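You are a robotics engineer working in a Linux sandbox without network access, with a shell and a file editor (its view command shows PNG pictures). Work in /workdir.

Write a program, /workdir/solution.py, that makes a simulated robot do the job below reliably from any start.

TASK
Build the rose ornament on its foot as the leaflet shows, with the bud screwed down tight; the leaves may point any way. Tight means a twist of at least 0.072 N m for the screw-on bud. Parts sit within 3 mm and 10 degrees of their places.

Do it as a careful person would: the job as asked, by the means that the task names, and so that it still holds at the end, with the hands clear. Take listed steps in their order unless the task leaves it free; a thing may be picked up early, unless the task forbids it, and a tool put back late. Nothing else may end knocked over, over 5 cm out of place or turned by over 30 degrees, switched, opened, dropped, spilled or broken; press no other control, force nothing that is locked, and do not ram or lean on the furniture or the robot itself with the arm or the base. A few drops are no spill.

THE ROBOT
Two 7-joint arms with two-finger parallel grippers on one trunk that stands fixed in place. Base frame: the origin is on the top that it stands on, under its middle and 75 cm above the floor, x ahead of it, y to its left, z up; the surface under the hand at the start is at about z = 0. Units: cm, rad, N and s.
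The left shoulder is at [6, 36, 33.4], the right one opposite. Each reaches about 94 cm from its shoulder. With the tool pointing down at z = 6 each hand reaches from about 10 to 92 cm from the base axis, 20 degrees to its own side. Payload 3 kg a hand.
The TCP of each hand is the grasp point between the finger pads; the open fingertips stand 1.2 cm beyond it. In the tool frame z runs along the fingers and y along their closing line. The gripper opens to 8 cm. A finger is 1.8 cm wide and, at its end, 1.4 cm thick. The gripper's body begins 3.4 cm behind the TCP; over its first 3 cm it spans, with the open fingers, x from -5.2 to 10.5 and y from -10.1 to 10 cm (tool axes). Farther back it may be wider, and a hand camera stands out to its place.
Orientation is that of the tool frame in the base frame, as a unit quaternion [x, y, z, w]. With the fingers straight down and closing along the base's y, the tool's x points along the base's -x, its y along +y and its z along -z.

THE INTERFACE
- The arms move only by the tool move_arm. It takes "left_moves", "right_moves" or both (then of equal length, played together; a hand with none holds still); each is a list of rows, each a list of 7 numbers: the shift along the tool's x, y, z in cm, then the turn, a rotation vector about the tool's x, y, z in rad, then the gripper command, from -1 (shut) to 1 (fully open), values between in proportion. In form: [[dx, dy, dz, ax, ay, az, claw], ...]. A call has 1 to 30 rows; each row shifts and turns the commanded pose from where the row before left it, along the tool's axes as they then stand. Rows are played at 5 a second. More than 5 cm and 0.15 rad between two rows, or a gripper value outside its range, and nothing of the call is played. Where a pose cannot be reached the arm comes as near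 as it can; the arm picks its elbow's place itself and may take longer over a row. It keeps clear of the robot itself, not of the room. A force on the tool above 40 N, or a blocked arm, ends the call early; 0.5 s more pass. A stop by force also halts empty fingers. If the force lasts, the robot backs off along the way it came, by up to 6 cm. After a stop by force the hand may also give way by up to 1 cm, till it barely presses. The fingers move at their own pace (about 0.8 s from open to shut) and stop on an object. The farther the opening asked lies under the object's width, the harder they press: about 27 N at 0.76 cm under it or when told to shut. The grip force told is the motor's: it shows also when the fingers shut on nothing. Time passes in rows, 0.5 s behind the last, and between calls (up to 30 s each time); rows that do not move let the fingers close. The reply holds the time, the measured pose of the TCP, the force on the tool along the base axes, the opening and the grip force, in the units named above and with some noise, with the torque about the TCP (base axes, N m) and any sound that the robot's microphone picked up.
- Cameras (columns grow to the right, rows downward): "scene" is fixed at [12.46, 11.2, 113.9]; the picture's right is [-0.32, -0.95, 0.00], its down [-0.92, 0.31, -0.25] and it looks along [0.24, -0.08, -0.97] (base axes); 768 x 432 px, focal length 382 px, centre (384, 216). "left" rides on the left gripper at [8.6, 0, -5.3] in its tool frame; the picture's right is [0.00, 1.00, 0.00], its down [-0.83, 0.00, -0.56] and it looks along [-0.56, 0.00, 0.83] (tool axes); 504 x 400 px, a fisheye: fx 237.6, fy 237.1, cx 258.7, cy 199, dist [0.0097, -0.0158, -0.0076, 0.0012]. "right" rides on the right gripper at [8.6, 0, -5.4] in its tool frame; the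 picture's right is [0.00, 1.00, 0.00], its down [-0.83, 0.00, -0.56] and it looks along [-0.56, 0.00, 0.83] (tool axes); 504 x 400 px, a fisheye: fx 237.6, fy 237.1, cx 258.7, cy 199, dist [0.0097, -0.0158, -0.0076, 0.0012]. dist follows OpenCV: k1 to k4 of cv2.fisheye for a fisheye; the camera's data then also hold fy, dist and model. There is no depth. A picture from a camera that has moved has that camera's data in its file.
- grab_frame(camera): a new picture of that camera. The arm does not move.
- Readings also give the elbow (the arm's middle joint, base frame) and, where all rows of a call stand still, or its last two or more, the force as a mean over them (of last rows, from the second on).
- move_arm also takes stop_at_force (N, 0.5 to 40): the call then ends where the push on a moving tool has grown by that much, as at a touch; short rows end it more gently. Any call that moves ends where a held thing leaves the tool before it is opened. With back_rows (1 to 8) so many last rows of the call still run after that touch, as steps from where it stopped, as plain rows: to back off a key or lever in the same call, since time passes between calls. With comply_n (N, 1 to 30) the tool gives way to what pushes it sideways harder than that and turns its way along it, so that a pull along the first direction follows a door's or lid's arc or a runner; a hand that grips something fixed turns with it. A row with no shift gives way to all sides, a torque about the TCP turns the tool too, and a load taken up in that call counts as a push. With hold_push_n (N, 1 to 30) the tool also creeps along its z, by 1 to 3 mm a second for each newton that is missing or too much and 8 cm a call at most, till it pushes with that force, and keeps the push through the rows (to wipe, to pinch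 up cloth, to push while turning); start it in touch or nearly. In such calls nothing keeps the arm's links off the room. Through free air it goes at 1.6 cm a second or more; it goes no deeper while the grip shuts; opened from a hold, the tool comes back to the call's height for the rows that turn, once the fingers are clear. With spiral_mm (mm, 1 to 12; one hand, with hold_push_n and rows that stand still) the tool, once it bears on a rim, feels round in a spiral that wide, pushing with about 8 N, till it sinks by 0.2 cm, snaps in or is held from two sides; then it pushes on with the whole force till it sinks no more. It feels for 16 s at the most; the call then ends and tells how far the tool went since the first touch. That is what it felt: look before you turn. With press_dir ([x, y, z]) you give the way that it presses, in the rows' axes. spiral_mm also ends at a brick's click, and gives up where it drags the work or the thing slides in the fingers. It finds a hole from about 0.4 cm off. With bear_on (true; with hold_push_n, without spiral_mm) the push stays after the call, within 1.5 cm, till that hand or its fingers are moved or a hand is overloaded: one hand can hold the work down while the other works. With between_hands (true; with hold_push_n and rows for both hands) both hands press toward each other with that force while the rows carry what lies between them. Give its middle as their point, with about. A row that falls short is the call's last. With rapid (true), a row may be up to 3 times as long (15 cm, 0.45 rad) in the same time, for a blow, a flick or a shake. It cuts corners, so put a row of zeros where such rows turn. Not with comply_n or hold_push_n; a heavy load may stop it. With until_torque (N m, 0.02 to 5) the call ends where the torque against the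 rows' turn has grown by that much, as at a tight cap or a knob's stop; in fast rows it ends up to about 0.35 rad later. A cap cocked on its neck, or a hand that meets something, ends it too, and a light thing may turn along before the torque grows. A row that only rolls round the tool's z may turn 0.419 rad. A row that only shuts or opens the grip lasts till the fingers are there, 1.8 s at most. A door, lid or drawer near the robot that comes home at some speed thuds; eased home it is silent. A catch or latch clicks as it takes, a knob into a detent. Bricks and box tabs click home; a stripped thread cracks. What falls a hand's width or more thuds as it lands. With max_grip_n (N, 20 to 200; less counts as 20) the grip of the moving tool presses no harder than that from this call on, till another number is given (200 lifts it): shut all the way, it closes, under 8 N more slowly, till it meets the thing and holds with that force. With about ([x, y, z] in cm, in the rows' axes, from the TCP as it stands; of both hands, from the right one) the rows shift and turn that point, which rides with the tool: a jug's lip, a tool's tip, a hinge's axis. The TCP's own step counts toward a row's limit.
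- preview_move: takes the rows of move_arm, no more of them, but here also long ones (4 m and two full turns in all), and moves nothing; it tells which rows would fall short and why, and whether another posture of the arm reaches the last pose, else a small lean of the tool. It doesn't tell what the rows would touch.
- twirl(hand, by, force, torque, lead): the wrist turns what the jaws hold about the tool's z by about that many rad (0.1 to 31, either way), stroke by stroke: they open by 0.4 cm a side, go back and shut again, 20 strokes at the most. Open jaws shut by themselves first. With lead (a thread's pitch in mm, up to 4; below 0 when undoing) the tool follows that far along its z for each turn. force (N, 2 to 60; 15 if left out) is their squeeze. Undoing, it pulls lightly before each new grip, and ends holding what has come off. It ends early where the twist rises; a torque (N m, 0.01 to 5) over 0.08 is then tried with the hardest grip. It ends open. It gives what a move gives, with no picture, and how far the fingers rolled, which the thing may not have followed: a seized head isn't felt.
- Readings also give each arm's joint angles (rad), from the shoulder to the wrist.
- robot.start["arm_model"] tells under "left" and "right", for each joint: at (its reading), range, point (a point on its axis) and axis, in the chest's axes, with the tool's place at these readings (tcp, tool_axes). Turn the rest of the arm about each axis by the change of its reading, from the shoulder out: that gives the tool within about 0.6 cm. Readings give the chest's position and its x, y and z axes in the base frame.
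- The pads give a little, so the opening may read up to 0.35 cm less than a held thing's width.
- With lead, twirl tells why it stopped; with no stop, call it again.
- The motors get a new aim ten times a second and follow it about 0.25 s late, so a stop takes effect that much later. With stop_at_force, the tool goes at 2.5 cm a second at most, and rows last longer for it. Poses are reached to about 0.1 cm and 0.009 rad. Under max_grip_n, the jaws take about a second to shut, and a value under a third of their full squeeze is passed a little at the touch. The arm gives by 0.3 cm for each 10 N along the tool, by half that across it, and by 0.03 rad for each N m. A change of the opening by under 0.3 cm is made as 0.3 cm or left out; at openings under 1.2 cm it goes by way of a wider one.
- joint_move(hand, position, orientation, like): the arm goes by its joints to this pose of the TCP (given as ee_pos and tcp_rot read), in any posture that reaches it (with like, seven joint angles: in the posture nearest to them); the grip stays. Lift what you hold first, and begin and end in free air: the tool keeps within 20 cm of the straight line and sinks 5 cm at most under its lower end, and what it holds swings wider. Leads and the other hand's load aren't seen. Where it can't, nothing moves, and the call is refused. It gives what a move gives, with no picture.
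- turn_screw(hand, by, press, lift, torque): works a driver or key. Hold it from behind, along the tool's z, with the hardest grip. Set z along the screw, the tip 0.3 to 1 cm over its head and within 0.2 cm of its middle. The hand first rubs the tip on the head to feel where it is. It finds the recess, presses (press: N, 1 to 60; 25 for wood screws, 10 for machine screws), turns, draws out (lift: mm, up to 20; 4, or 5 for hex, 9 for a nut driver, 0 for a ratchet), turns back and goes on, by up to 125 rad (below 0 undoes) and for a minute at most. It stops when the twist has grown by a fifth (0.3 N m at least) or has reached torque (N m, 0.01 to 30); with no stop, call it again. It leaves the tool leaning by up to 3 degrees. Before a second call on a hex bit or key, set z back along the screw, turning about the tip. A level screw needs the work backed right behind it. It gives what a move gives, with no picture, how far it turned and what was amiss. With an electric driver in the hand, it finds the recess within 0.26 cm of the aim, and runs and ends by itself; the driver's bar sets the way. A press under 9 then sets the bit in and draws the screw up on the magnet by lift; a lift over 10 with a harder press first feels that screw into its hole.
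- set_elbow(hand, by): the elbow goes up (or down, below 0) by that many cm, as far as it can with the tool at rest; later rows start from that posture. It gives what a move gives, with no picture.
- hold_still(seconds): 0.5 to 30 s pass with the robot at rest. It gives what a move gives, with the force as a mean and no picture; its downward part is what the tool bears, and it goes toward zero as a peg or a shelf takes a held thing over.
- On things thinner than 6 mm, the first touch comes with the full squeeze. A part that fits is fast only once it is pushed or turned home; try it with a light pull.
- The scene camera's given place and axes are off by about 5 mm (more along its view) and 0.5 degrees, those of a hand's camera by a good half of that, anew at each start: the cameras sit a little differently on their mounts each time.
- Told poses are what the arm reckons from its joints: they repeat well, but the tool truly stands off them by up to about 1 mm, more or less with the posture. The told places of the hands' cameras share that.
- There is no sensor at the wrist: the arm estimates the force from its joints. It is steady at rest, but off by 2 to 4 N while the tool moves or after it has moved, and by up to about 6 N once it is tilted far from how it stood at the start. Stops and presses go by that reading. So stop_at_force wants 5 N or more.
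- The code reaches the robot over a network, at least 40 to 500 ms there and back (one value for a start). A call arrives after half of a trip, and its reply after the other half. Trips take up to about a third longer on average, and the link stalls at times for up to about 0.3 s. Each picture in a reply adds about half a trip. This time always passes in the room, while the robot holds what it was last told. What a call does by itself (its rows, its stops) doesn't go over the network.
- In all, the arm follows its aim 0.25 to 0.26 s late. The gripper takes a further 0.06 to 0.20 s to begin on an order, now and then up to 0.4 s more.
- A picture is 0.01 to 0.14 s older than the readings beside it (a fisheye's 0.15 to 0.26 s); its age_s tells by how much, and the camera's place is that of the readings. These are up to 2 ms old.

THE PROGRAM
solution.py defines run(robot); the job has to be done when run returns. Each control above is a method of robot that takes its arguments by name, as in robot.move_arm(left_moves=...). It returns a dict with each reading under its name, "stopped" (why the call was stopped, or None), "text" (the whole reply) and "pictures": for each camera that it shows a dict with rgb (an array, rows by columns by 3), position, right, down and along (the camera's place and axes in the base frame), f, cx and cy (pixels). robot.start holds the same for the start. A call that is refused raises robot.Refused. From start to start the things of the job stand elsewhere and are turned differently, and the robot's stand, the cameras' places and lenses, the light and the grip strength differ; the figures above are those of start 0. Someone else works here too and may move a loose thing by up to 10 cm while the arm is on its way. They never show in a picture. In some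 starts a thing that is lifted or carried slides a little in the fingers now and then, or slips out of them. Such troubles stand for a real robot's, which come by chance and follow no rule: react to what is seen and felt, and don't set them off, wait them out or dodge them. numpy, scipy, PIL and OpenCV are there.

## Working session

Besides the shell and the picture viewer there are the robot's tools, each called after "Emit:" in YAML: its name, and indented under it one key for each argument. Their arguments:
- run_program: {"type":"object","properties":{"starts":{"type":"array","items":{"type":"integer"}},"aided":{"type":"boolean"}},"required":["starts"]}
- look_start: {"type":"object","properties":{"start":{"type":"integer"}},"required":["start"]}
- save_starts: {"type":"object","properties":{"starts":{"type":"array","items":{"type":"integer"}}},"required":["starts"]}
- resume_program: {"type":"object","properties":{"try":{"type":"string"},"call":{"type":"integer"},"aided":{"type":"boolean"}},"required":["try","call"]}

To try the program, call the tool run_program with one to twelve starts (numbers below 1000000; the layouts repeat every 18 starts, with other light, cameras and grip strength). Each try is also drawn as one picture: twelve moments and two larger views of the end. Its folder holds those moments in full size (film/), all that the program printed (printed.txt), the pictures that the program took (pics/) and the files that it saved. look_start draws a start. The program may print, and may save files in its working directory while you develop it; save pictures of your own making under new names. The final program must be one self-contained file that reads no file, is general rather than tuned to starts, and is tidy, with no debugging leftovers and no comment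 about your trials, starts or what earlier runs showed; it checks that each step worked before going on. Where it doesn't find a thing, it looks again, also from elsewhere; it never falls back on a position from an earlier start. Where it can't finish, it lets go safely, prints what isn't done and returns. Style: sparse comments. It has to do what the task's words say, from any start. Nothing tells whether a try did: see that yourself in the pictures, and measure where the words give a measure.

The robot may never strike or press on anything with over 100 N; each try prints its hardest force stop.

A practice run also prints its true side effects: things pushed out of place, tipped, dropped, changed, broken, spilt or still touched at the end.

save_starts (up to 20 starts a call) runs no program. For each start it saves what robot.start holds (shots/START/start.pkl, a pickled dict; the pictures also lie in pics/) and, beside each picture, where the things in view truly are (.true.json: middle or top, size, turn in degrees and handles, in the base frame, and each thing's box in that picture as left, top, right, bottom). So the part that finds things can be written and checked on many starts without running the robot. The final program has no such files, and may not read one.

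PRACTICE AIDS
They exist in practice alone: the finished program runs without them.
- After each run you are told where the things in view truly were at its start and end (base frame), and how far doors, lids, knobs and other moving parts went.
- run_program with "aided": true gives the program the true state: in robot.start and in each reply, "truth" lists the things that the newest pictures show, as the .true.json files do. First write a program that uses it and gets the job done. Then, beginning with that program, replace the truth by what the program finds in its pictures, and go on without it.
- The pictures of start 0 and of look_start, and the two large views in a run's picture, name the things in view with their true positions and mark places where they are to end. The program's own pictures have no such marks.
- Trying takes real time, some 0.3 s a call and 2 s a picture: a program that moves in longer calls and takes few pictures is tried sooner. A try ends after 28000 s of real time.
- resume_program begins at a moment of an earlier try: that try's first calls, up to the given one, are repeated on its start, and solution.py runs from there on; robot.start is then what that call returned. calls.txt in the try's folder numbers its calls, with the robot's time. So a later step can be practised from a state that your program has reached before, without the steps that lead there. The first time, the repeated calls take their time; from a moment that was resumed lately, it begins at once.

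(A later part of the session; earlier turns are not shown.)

```bash
cd /workdir && ls src && wc -l src/*.py && cat src/k_job.py
```

```text
a_geo.py
b_kin.py
c_cam.py
d_rig.py
e_shape.py
f_fit.py
g_parts.py
h_survey.py
i_grasp.py
j_table.py
k_job.py
   107 src/a_geo.py
   105 src/b_kin.py
   130 src/c_cam.py
   222 src/d_rig.py
   157 src/e_shape.py
   235 src/f_fit.py
    32 src/g_parts.py
   132 src/h_survey.py
   144 src/i_grasp.py
   255 src/j_table.py
   611 src/k_job.py
  2130 total


Pick = namedtuple("Pick", "hand grasp posture lift")
# Where a hand can put back what it holds, and how far it opens to let go.
Hold = namedtuple("Hold", "origin opening")
NEAR, APART, CRAMPED = 3.5, 12, 4
# A bud that lies nearer than this to the stem would be hemmed in by the leaves and petals.
HEMMED = 17.5
# The bud runs free for this many radians; the rest is turned with the foot pressed down, or the foot would turn too.
THREAD = 36.5


class Job:
    """Builds the rose, part by part."""

    def __init__(self, robot):
        self.rig = Rig(robot)
        self.table = Table(self.rig)
        self.way_out = dict.fromkeys(HANDS, ())
        self.held = dict.fromkeys(HANDS)
        self.tried, self.early_shifts = [], 0
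        self.astray = self.tight = False

    def go(self, hand, *way, **options):
        rig = self.rig
        if not rig.line(hand, *way, **options) and (rig.reading["stopped"] or not rig.line(hand, way[-1], **options)):
            raise Trouble("the %s hand did not get there: %s" % (hand, rig.reading["stopped"] or "it fell short"))

    def feel(self, hand, goal, step=0.3):
        """Goes gently toward the goal until something is in the way. Returns how much was left to go."""
        left = gap(self.rig.tool(hand), goal)[0]
        for _ in range(4):
            self.rig.line(hand, goal, step=step, stop_at_force=6)
            before, left = left, gap(self.rig.tool(hand), goal)[0]
            if not self.rig.reading["stopped"] or left < 0.15 or before - left < 0.2:
                break
        return left

    def leave(self, hand):
        way, self.way_out[hand] = self.way_out[hand], ()
        if len(way):
            self.go(hand, *way)

    def way_off(self, name, tools, opening):
        """Where the hand goes first once it has let go on the stem. A leaf has to slide off the lower finger lengthwise."""
        if name == "leaf collar" and opening < 3:
            return shifted(tools, 5.5 * unit((tools[..., :3, 3] - self.table.on_axis(0)) * [1, 1, 0]) - 0.6 * Z)
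        return backed(tools, 4 * (opening < 3))

    def placings(self, name, G, opening):
        """For each turn on the stem: the part's pose at height zero, how far down the hand can take it, and its way off."""
        table = self.table
        yaws = np.arange(5) * FIFTH if SHAPES[name].fold == 5 else np.arange(0, 360, 20) * DEG
        seats = np.array([table.foot @ pose(rot(yaw * Z)) for yaw in yaws])
        if name in WALLS and opening < 3:
            lowest = np.full(len(seats), min(SEAT[name] + 0.6, SHOULDER - 0.48))
        else:
            heights = [19, 18, 16.8] if name == "bud" else [*np.arange(18, SEAT[name] + 0.3, -0.6), SEAT[name] + 0.1]
            tools, solids = np.array([at_height(seats, z) @ G for z in heights]), table.solids(name)
            clear = (hand_gap(tools, opening, solids) > 0.25) & (hand_bottom(tools, opening) > 2)
            if opening < 3:
                clear &= hand_gap(self.way_off(name, tools, opening), opening, solids) > 0.25
            lowest = np.append(np.inf, heights)[np.logical_and.accumulate(clear, 0).sum(0)]
            good = lowest <= (heights[-1] if name == "bud" else SHOULDER - 1.2)
            seats, lowest = seats[good], lowest[good]
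        return seats, lowest, self.way_off(name, at_height(seats, lowest) @ G, opening)

    def over(self, seats, G):
        """The tool's poses with the part just over the ornament, and a little off from there."""
        above = at_height(seats, self.table.top() + 1.5) @ G
        return above, shifted(backed(above, 4), 2.5 * Z)

    def plan_place(self, hand, name, G, placings):
        """The easiest of the placings: its cost, the posture to begin in, the part's pose and its lowest height."""
        rig, (seats, lowest, off) = self.rig, placings
        if not len(seats):
            return np.inf, None, None, None
        above, ready = self.over(seats, G)
        down = at_height(seats, lowest) @ G
        q, found = rig.arms[hand].postures(ready)
        passed, good = rig.follow(hand, q, [above, (above + down) / 2, down, off])
        cost = rig.effort(hand, q) + rig.arms[hand].strain(passed[:, 2]) + 0.05 * (lowest - SEAT[name])
        room = np.minimum(rig.working_room(hand, passed[:, 2]), rig.working_room(hand, passed[:, 3]))
        cost[~(found & good) | (room < 0.5)] = np.inf
        i = cost.argmin()
        return cost[i], q[i], seats[i], lowest[i]

    def roomy(self, name, T, grasps, around):
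        """Those of the grasps of the part at T that the hand has room for, each after its cost."""
        floor, lying = BOARD * (apply(T, SHAPES[name].points)[:, 2].min() > 0.5), abs(T[2, 2]) < 0.7
        for grasp in grasps:
            tool = T @ grasp.tool
            back = max(0, floor + 0.3 - hand_bottom(tool, grasp.opening)) / max(-tool[2, 2], 0.01)
            if tool[2, 2] > -0.45 or back > (0.75 if grasp.width > 1 else 0.3):
                continue
            tool = backed(tool, back)
            cost = crowding([backed(tool, by) for by in (0, NEAR / 2, NEAR)], grasp.opening, *around)
            if np.isfinite(cost):
                cost += grasp.cost + 0.5 * back + self.mistrust(tool) + abs(tool[2, 1]) * (grasp.width > 1) * lying
                yield cost, grasp._replace(tool=inv(T) @ tool)

    def mistrust(self, tool):
        return sum(2 for tried in self.tried if np.all(np.less(gap(tried, tool), (1.5, 0.3))))

    def lifts(self, T):
        """The ways up from a part, as shifts: straight, higher than the ornament, or away from an arm's base."""
        up, high = (max(2, z - T[2, 3]) * Z for z in (11, self.table.top() + 4))
        if T[2, 3] > 8:
            return [np.maximum(high, 8 * Z)]
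        away = min((T[:3, 3] - arm.shoulder for arm in self.rig.arms.values()), key=np.linalg.norm) * [1, 1, 0]
        asides = [rot(turn * Z) @ unit(away) for turn in (0, 0.9, -0.9) if np.linalg.norm(away) < 28]
        return [up, high] + [up + 9 * aside for aside in asides] + [up + 5 * Z + 4 * aside for aside in asides]

    def reachings(self, T, options, around):
        """Which arm can carry out each option: a cost, a grasp and three poses to pass. The easiest come first."""
        if not options:
            return []
        rig, picks = self.rig, {}
        near, tools, ends = np.swapaxes([way for _, _, way in options], 0, 1)
        for lift, hand in itertools.product(self.lifts(T), HANDS):
            arm, hover = rig.arms[hand], shifted(near, lift)
            q, found = arm.postures(hover)
            passed, good = rig.follow(hand, q, [(hover + near) / 2, near, tools, ends, shifted(ends, lift)])
            room = np.min([rig.working_room(hand, passed[:, k]) for k in (0, 2, 3)], 0)
            effort = rig.effort(hand, q) + arm.strain(passed[:, 2]) + 0.04 * np.linalg.norm(lift)
            for i in np.flatnonzero(found & good & (room > 0.3) & np.isfinite(effort)):
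                (cost, grasp, _), known = options[i], picks.get((hand, i), (np.inf,))
                if cost + effort[i] < known[0]:
                    way = np.array([shifted(P, share * lift) for P in (near[i], ends[i]) for share in (0.3, 0.65, 1)])
                    cost += effort[i] + 0.5 * crowding(way, grasp.opening, *around)
                    picks[hand, i] = min(known, (cost, Pick(hand, grasp, q[i], lift)), key=first)
        return sorted((pick for pick in picks.values() if np.isfinite(pick[0])), key=first)

    def pickings(self, name, T, grasps, most=None):
        """The ways to take the part at T, as (cost, pick); the easiest come first."""
        around = self.table.around(name, T)
        options = [(cost, grasp, [backed(T @ grasp.tool, NEAR), T @ grasp.tool, shifted(T @ grasp.tool, 1.5 * Z)])
                   for cost, grasp in itertools.islice(self.roomy(name, T, grasps, around), most)]
        return self.reachings(T, options, around)

    def fingertips(self, point, around):
        """Poses of the open hand with a fingertip at the point, each after its cost."""
        tools = shifted(touches(), point)
        for tool in tools[hand_bottom(tools, 8) > BOARD + 0.3]:
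            if np.isfinite(cost := crowding([tool], 8, *around)):
                yield cost + self.mistrust(tool), tool

    def plan_drag(self, name, T):
        """A fingertip's place, behind a part that lies or on one that stands; its kind is the shift to where there is room."""
        solids, clutter = around = self.table.around(name, T)
        cloud, middle, lying = apply(T, SHAPES[name].cloud), middle_of(name, T) * [1, 1, 0], abs(T[2, 2]) < 0.7
        others, floor, shifts = cKDTree(np.concatenate(around)[:, :2]), cloud[:, 2].min(), []
        for far, turn in itertools.product((4.5, 9)[:1 + (floor > 0.5)], range(0, 360, 20)):
            by = far * heading(turn * DEG)
            rooms = others.query((middle + np.linspace(0, 1, 8)[:, None] * by)[:, :2])[0]
            if rooms.min() > 1.5 and rooms[-1] > rooms[0] - 0.5:
                cost = min((cost for cost, _ in self.roomy(name, shifted(T, by), plain_grasps(name), around)), default=6)
                shifts.append((cost - 0.3 * rooms[-1] + 0.1 * far + 2 * lying * abs(unit(by) @ T[:3, 2]), by))
        # A fingertip may come twice as deep into the clutter's rim as a grasp.
        around, options, tips = (solids, clutter[::2]), [], None
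        for cost, by in sorted(shifts, key=first)[:6]:
            if lying:
                ahead, aside = ((cloud - middle) @ way for way in (unit(by), np.cross(Z, unit(by))))
                point, spared = middle + (ahead[abs(aside) < 1.2].min() - 0.8) * unit(by) + (max(floor, 0.4) + 0.9) * Z, cloud
            else:
                central = np.linalg.norm(cloud[:, :2] - middle[:2], axis=1) < 1.7
                point, spared = middle + cloud[central, 2].max() * Z, cloud[~central]
            if lying or tips is None:
                tips = list(itertools.islice(self.fingertips(point, (np.concatenate([solids, spared]), around[1])), 150))
            for room, tool in tips:
                way = np.array([shifted(tool, 3 * Z), tool, shifted(tool, by / 2), shifted(tool, by)])
                if np.isfinite(total := cost + room + crowding(way, 8, *around) + crowding(way[:1], 8, cloud, cloud[:0])):
                    options.append((total, Grasp(by, inv(T) @ tool, 8, 8, 0), way[[0, 1, 3]]))
        picks = self.reachings(T, options, around)
        if not picks:
            raise Trouble("there is no way to get at the %s" % name)
        return picks[0][1]

    def plan_pick(self, name, T):
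        """The easiest grasp with which the part can also be put on the stem, after its cost."""
        nominal = {grasp.kind: grasp for grasp in GRASPS[name]}
        placings, costs, best = {}, {}, (np.inf, None)
        picks = self.pickings(name, T, plain_grasps(name))
        for cost, pick in picks:
            if cost >= min(best[0], picks[0][0] + CRAMPED):
                break
            grasp = nominal[pick.grasp.kind]
            if grasp.kind not in placings:
                placings[grasp.kind] = self.placings(name, grasp.tool, grasp.opening)
            key = pick.hand, grasp.kind
            if key not in costs:
                costs[key] = self.plan_place(pick.hand, name, grasp.tool, placings[grasp.kind])[0]
            if cost + costs[key] < best[0]:
                best = cost + costs[key], pick
        return best

    def plan_shift(self, name, T):
        """A grasp, and the posture and pose in which it lays the part down where it is easy to take."""
        rig, table, shape = self.rig, self.table, SHAPES[name]
        picks = self.pickings(name, T, plain_grasps(name))
        if shape.fold == 0 and (not picks or picks[0][0] > CRAMPED):
            picks += self.pickings(name, T, sweeps(name, T), 80)
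        if not picks:
            return ()
        attitudes = [levelled(shape, T, 0, 0.98 if name == "bud" else 0.7)] + [np.eye(4)] * int(name != "bud" and T[2, 2] < 0.7)
        rests, worth = [], []
        for (cost, place), U, yaw in itertools.product(table.free_places(name), attitudes, range(0, 360, 45)):
            rests.append(pose(rot(yaw * DEG * Z), place) @ shifted(U, middle_of(name, U) * [-1, -1, 0]))
            worth.append(cost + self.plan_pick(name, rests[-1])[0])
        # A pose from which the part can't be put on is worth as much as it shortens the way to one from which it can.
        worth = [min(cost + (U is not V) * (5 + 3 * gap(U, V)[1]) for cost, V in zip(worth, rests)) for U in rests]
        points, best = np.concatenate([table.solids(name), table.clutter]), (np.inf,)
        for cost, pick in sorted(picks, key=first)[:24]:
            if cost + min(worth, default=np.inf) >= best[0]:
                break
            tools, opening = np.array(rests) @ inv(pick.grasp.sweep) @ pick.grasp.tool, pick.grasp.opening
            fall = np.maximum(0, 0.15 - hand_bottom(tools, opening))
            q, found = rig.arms[pick.hand].postures(at_height(tools, 15))
            passed, good = rig.follow(pick.hand, q, [at_height(tools, 9), tools])
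            good &= found & (fall < 0.6) & (hand_gap(tools, opening, points) > 1)
            good &= rig.working_room(pick.hand, passed[:, -1]) > 0.3
            total = np.where(good, cost + np.array(worth) + 3 * fall + rig.effort(pick.hand, q), np.inf)
            i = total.argmin()
            best = min(best, (total[i], pick, q[i], shifted(rests[i], fall[i] * Z)), key=first)
        return best[1:]

    def plan_handover(self, name, giver, G):
        """The giving arm's posture and the other hand's pick, for a meeting over a free part of the table."""
        rig, table, taker, rng = self.rig, self.table, other(giver), np.random.default_rng(0)
        points = apply(G, hand_points(rig.opening(giver) + 1.5))
        rooms = [hand_gap(np.array([grasp.tool, backed(grasp.tool, NEAR)]), grasp.opening, points).min() for grasp in GRASPS[name]]
        grasps = [(grasp.cost + 1 / room, grasp) for room, grasp in zip(rooms, GRASPS[name]) if room > 0.6]
        meetings = np.tile(np.eye(4), (12000, 1, 1))
        meetings[:, :3, :3] = Rotation.from_quat(rng.normal(size=(12000, 4))).as_matrix()
        meetings[:, :3, 3] = rng.uniform((32, -36, 16), (56, 36, 36), (12000, 3))
        free = cKDTree([place[:2] for _, place in table.free_places(name)] + [self.held[giver].origin[:2, 3]])
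        risks = 0.05 * meetings[:, 2, 3] + 0.15 * free.query(meetings[:, :2, 3])[0]

        def handy(hand, tools):
            return (tools[:, 2, 2] < 0.3) & (tools[:, 1, 2] * rig.arms[hand].side < 0)

        best = (np.inf,)
        for cost, grasp in sorted(grasps, key=first)[:10]:
< truncated lines 268-323 >
...name, giver, G):
        """Passes a part that is held by its underside to the other hand. Returns that hand's pick and how it holds it."""
        rig = self.rig
        q, pick = self.plan_handover(name, giver, G)
        rig.travel(giver, q)
        G = self.in_hand(giver, name, G, rig.look(giver))
        G = self.grip(name, rig.tool(giver) @ inv(G), pick)
        origin = pose(frame(-Z, Y), self.held[giver].origin[:3, 3])
        origin[2, 3] -= apply(origin, rig.load[pick.hand])[:, 2].min()
        self.held[pick.hand] = Hold(origin, pick.grasp.opening)
        self.way_out = {giver: [backed(rig.tool(giver), APART)], pick.hand: ()}
        self.let_go(giver)
        self.leave(giver)
        rig.use(pick.hand)
        return pick, self.in_hand(pick.hand, name, G, rig.look(pick.hand))

    def in_hand(self, hand, name, G, view):
        """How the part now sits in the hand."""
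        score, T = between_fingers(SHAPES[name], view.tool @ inv(G), view)
        if score < 0.55:
            raise Trouble("the %s does not sit in the hand as it should" % name)
        return inv(T) @ view.tool

    def let_go(self, hand, opening=None):
        self.rig.jaws(hand, opening or self.held[hand].opening)
        self.held[hand] = self.rig.load[hand] = None

    def set_down(self, hand, goal):
        """Lowers what is held to where the tool's goal has it rest, lets go and draws back."""
        self.way_out[hand] = [self.rig.tool(hand)]
        self.go(hand, shifted(goal, 2.5 * Z), step=1.5)
        self.feel(hand, goal)
        tool = self.rig.tool(hand)
        self.way_out[hand] = [backed(tool, NEAR), at_height(backed(tool, NEAR), 16)]
        self.let_go(hand)
        self.leave(hand)
        return tool

    def drag(self, name, T):
        """Draws or pushes a part that can't be gripped out of its corner, with a fingertip."""
        rig, (hand, touch, posture, lift) = self.rig, self.plan_drag(name, T)
        tool, by, standing = T @ touch.tool, touch.kind, abs(T[2, 2]) > 0.7
        self.tried.append(tool)
        rig.use(hand)
        rig.travel(hand, posture)
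        rig.jaws(hand, 8)
        self.way_out[hand] = [shifted(tool, 3 * Z), rig.tool(hand)]
        if self.feel(hand, shifted(tool, 3 * Z), 0.5) > 0.5 or self.feel(hand, shifted(tool, -0.8 * standing * Z), 0.2) > 1.5:
            raise Trouble("the fingertip does not get to the %s" % name)
        tool = rig.tool(hand)
        rig.line(hand, shifted(tool, by), step=0.4, stop_at_force=15)
        self.way_out[hand] = [shifted(rig.tool(hand), 3 * Z), shifted(rig.tool(hand), lift)]
        self.table.loose[name] = [(0, shifted(T, (rig.tool(hand) - tool)[:3, 3] * [1, 1, 0]))]
        self.table.refresh()
        self.leave(hand)

    def shift(self, name, T):
        """Lays the part down elsewhere."""
        if not (plan := self.plan_shift(name, T)):
            return self.drag(name, T)
        pick, q, rest = plan
        G = self.take(name, T, pick, either_way=True)
        self.rig.travel(pick.hand, q)
        G = self.in_hand(pick.hand, name, G, self.rig.look(pick.hand))
        self.table.loose[name] = [(0, self.set_down(pick.hand, rest @ G) @ inv(G))]
        self.table.refresh()

    def sight(self, hand, name, G):
        """Looks at the held part and at the foot, from aside if the one hides the other. Returns how the part is held."""
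        rig, table, ready = self.rig, self.table, self.rig.tool(hand)
        aside = 6 * unit(np.cross(Z, (ready @ rig.camera[hand])[:3, 3] - table.on_axis(0)))
        tools = np.array([ready, shifted(ready, 2 * Z + aside), shifted(ready, 2 * Z - aside)])
        for k, q in enumerate(rig.follow(hand, np.tile(rig.joints(hand), (3, 1)), [tools])[0][:, 0]):
            if k == 0 or rig.reach(hand, q):
                view = rig.look(hand)
                G = self.in_hand(hand, name, G, view)
                with suppress(Trouble):
                    table.track_foot(view, [(SHAPES[name], view.tool @ inv(G))])
                    return G
        raise Trouble("the foot has been moved")

    def put_on(self, name, pick, G):
        """Threads the held part on the stem and lets it go."""
        rig, table, hand = self.rig, self.table, pick.hand
        cost, q, seat, lowest = self.plan_place(hand, name, G, self.placings(name, G, pick.grasp.opening))
        if not np.isfinite(cost):
            raise Trouble("the %s can't be put on as it is held" % name)
        turn = inv(table.foot) @ seat
        self.astray = True
        rig.travel(hand, q)
        G = self.sight(hand, name, G)
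        above, ready = self.over(table.foot @ turn, G)
        self.way_out[hand] = [above, ready]
        self.go(hand, ready, above, step=1.5)
        if name == "bud":
            self.stand(hand, turn, G)
        else:
            self.thread(hand, name, turn, G, lowest)
        if name in WALLS:
            # A finger that opened between two cups' petals would wedge there.
            self.go(hand, shifted(rig.tool(hand), 0.25 * Z))
        out = self.way_off(name, rig.tool(hand), pick.grasp.opening)
        self.way_out[hand] = [out, at_height(out, max(ready[2, 3], table.top() + 10))]
        self.let_go(hand, 1.4 if name in WALLS else None)
        self.leave(hand)

    def thread(self, hand, name, turn, G, lowest):
        """Lowers the part on the stem, feeling for the stem's end and then for its flats."""
        rig, table = self.rig, self.table
        at_top = [pose(None, aside) for aside in spiral(0.2, 12)]
        at_shoulder = [pose(None, aside) for aside in spiral(0.055, 36)]
        if SHAPES[name].fold == 5:
            at_shoulder = [pose(None, aside) for aside in spiral(0.1, 20)]
            at_shoulder[8:8] = [pose(rot(sign * angle * DEG * Z)) for angle in (7, 14, 21, 28, 35) for sign in (1, -1)]
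        foot = centre = table.foot
        start, deepest = STEM_TOP + 0.4, (np.inf, foot)
        while True:
            self.go(hand, at_height(foot @ turn, start) @ G, step=0.5)
            if self.feel(hand, at_height(foot @ turn, lowest) @ G, 0.25) > 0.25:
                with suppress(Trouble):
                    G = self.in_hand(hand, name, G, rig.look(hand))
            T = rig.tool(hand) @ inv(G)
            reached = T[2, 3]
            if reached < max(lowest + 0.25, SHOULDER - 1.2) and angle_between(T[:3, 2], Z) < 6 * DEG:
                table.foot = foot
                return
            on_top = reached > STEM_TOP - 0.25
            if not on_top and start > STEM_TOP:
                centre, start = foot, SHOULDER + 0.9
            deepest = min(deepest, (reached, pose(centre[:3, :3], foot[:3, 3])), key=first)
            tries = at_top if on_top else at_shoulder
            if not tries:
                raise Trouble("the %s does not go on the stem" % name)
            change = tries.pop(0)
            foot = (centre if change[:3, 3].any() else deepest[1]) @ change
            self.go(hand, at_height(T, max(start, reached + 0.3)) @ G, step=0.5)
            G = self.in_hand(hand, name, G, rig.look(hand))

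    def stand(self, hand, turn, G):
        """Stands the bud on the stud. It sinks lower there than at the first touch, which is with its rim."""
        rig, table, heights = self.rig, self.table, []
        for aside in [0.5 * unit(rig.tool(hand)[:3, 1] * [1, 1, 0]), np.zeros(3), *spiral(0.1, 30)]:
            seat = shifted(table.foot, aside) @ turn
            self.go(hand, at_height(seat, STEM_TOP + 0.6) @ G, step=0.5)
            self.feel(hand, at_height(seat, STUD - 0.5) @ G, 0.25)
            heights.append(rig.tool(hand)[2, 3])
            if heights[-1] < heights[0] - 0.25 and (rig.tool(hand) @ inv(G))[2, 3] < STEM_TOP - 0.1:
                table.foot = shifted(table.foot, aside)
                return
            self.go(hand, shifted(rig.tool(hand), 0.6 * Z), step=0.5)
            G = self.in_hand(hand, "bud", G, rig.look(hand))
        raise Trouble("the bud does not go on the stud")

    def add(self, name):
        table = self.table
        T = table.inspect(name)
        pick = self.plan_pick(name, T)[1]
        if pick:
            G = self.take(name, T, pick)
        elif T[2, 2] < -0.5 and (picks := self.pickings(name, T, plain_grasps(name))):
            pick = picks[0][1]
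            pick, G = self.hand_over(name, pick.hand, self.take(name, T, pick))
        else:
            return table.survey() if table.surveyed != set(table.loose) else self.shift(name, T)
        self.put_on(name, pick, G)
        self.locate(name)

    def take_off(self, name):
        """Lifts off a part that lies askew on the ornament, and checks the one below it."""
        table = self.table
        self.shift(name, table.loose[name][0][1])
        if table.built:
            self.locate(list(table.built)[-1])

    def locate(self, name):
        """Finds a part anew: on the ornament if it may have got there, else with everything on the table."""
        table = self.table
        if not (self.astray and table.on_stem(name)):
            self.astray = bool(table.built)
            table.survey()
        self.astray = name not in table.built and (name not in table.loose or table.stranded(name))

    def screw(self):
        """Screws the bud down from above, then tightens it while pressing the foot to the table."""
        rig, table = self.rig, self.table
        grip = table.on_axis(table.built["bud"][2, 3] + 5.0)
        tools = np.array([pose(rot(yaw * DEG * Z) @ DOWN, grip) for yaw in range(0, 360, 20)])
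        options = []
        for hand in HANDS:
            q, found = rig.arms[hand].postures(backed(tools, 6))
            middle = (rig.arms[hand].low[6] + rig.arms[hand].high[6]) / 2
            cost = np.where(found, rig.effort(hand, q) + 0.5 * (q[:, 6] - middle) ** 2, np.inf)
            options += [(c, hand, posture, tool) for c, posture, tool in zip(cost, q, tools)]
        cost, hand, q, tool = min(options, key=first)
        if not np.isfinite(cost):
            raise Trouble("no hand gets over the bud")
        rig.use(hand)
        rig.travel(hand, q)
        rig.jaws(hand, 5)
        table.track_foot(rig.look(hand))
        tool[:2, 3] = table.foot[:2, 3]
        self.go(hand, backed(tool, 4))
        self.way_out[hand] = [backed(tool, 8)]
        if self.feel(hand, tool) > 0.4:
            raise Trouble("the fingers can't get round the bud")
        rolled = 0
        for _ in range(7):
            rig.reading = rig.robot.twirl(hand=hand, by=min(14, THREAD - rolled), force=15, torque=0.06, lead=1.4)
            if rig.reading["stopped"] or (rolled := rolled + rig.reading["fingers rolled"]) > THREAD - 0.5:
                break
        self.way_out[hand] = [backed(rig.tool(hand), 8)]
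        rig.jaws(hand, 4.8)
        rig.roll(hand, q[6])
        tool = pose(frame(-Z, rig.tool(hand)[:3, 1]), table.on_axis(SEAT["bud"] + 5.1))
        self.way_out[hand] = [backed(tool, 8)]
        tight = self.tighten(hand, tool)
        self.leave(hand)
        table.measure_foot()
        self.astray = True
        self.locate("bud")
        if not (tight and "bud" in table.built and table.built["bud"][2, 3] < SEAT["bud"] + 0.25):
            raise Trouble("the bud is not screwed down")
        self.tight = True

    def tighten(self, hand, tool):
        """Turns the bud in short strokes while pressing the foot down. True once the whole ornament has turned along,
        by more than the cups' play: under that press this takes several times the twist that counts as tight."""
        rig, yaws = self.rig, []
        for _ in range(20):
            self.go(hand, tool, step=1.0)
            yaws.append(self.table.yaw_shown(rig.look(hand)))
            turned = wrap(np.array(yaws) - yaws[-1], FIFTH) / DEG
            if len(yaws) > 2 and turned[:2].min() > 7 and turned[-2] > 2:
                return True
            if abs(rig.jaws(hand, 0, max_grip_n=45) - 3.0) < 0.5:
                rig.play(hand, [[0] * 6 + [-1]] * 8 + [[0, 0, 0, 0, 0, 0.04, -1]] * 6, hold_push_n=10)
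            rig.jaws(hand, 4.8)
        return False

    def recover(self):
        """Puts back what is held and takes the hands out of the work."""
        rig = self.rig
        rig.pause()
        for hand in HANDS:
            if self.held[hand] and (rig.opening(hand) < 0.12 or rig.load[hand] is None):
                self.let_go(hand)
            self.leave(hand)
        for hand, hold in self.held.items():
            if hold:
                rig.use(hand)
                hover = at_height(hold.origin, max(16, hold.origin[2, 3] + 9))
                if max(gap(at_height(rig.tool(hand), hover[2, 3]), hover)) > 0.5:
                    rig.travel(hand, rig.arms[hand].postures([hover])[0][0])
                self.set_down(hand, hold.origin)
                self.astray = hold.origin[2, 3] > 10

    def step(self, name):
        """The next thing to do, with the named part next in turn."""
        bud = self.table.loose.get("bud")
        hemmed = bud and np.linalg.norm(self.table.from_stem("bud", bud[0][1])) < HEMMED
        if name is None:
            self.screw()
        elif self.table.stranded(name):
            print("The %s lies askew on the ornament." % name)
            self.take_off(name)
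        elif name != "bud" and hemmed and self.early_shifts < 3:
            self.early_shifts += 1
            self.shift("bud", self.table.inspect("bud"))
        else:
            self.add(name)

    def run(self):
        rig, table = self.rig, self.table
        for hand in HANDS:
            rig.line(hand, at_height(rig.tool(hand), 42))
        steps, known = Counter(), False
        while not self.tight:
            name = next((name for name in SEAT if name not in table.built), None)
            steps[name] += 1
            if steps[name] > 20:
                return self.give_up()
            try:
                if known:
                    self.step(name)
                else:
                    self.recover()
                    self.locate(name or "bud")
                    known = True
            except (Trouble, rig.robot.Refused) as trouble:
                print("Trouble:", trouble)
                known = False
        self.withdraw()
        print("The rose is built and its bud is tight.")

    def withdraw(self):
        for hand in HANDS:
            with suppress(Trouble):
                self.rig.use(hand)

    def give_up(self):
        with suppress(Trouble):
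            self.recover()
        for hand in filter(self.held.get, HANDS):
            self.feel(hand, at_height(self.rig.tool(hand), 1.5), 0.5)
            self.let_go(hand)
            self.rig.line(hand, shifted(self.rig.tool(hand), 12 * Z))
        self.withdraw()
        missing = [name for name in SEAT if name not in self.table.built]
        print("Not done: " + "".join("the %s is not on the stem, " % name for name in missing) + "the bud is not tight.")


def run(robot):
    Job(robot).run()
```

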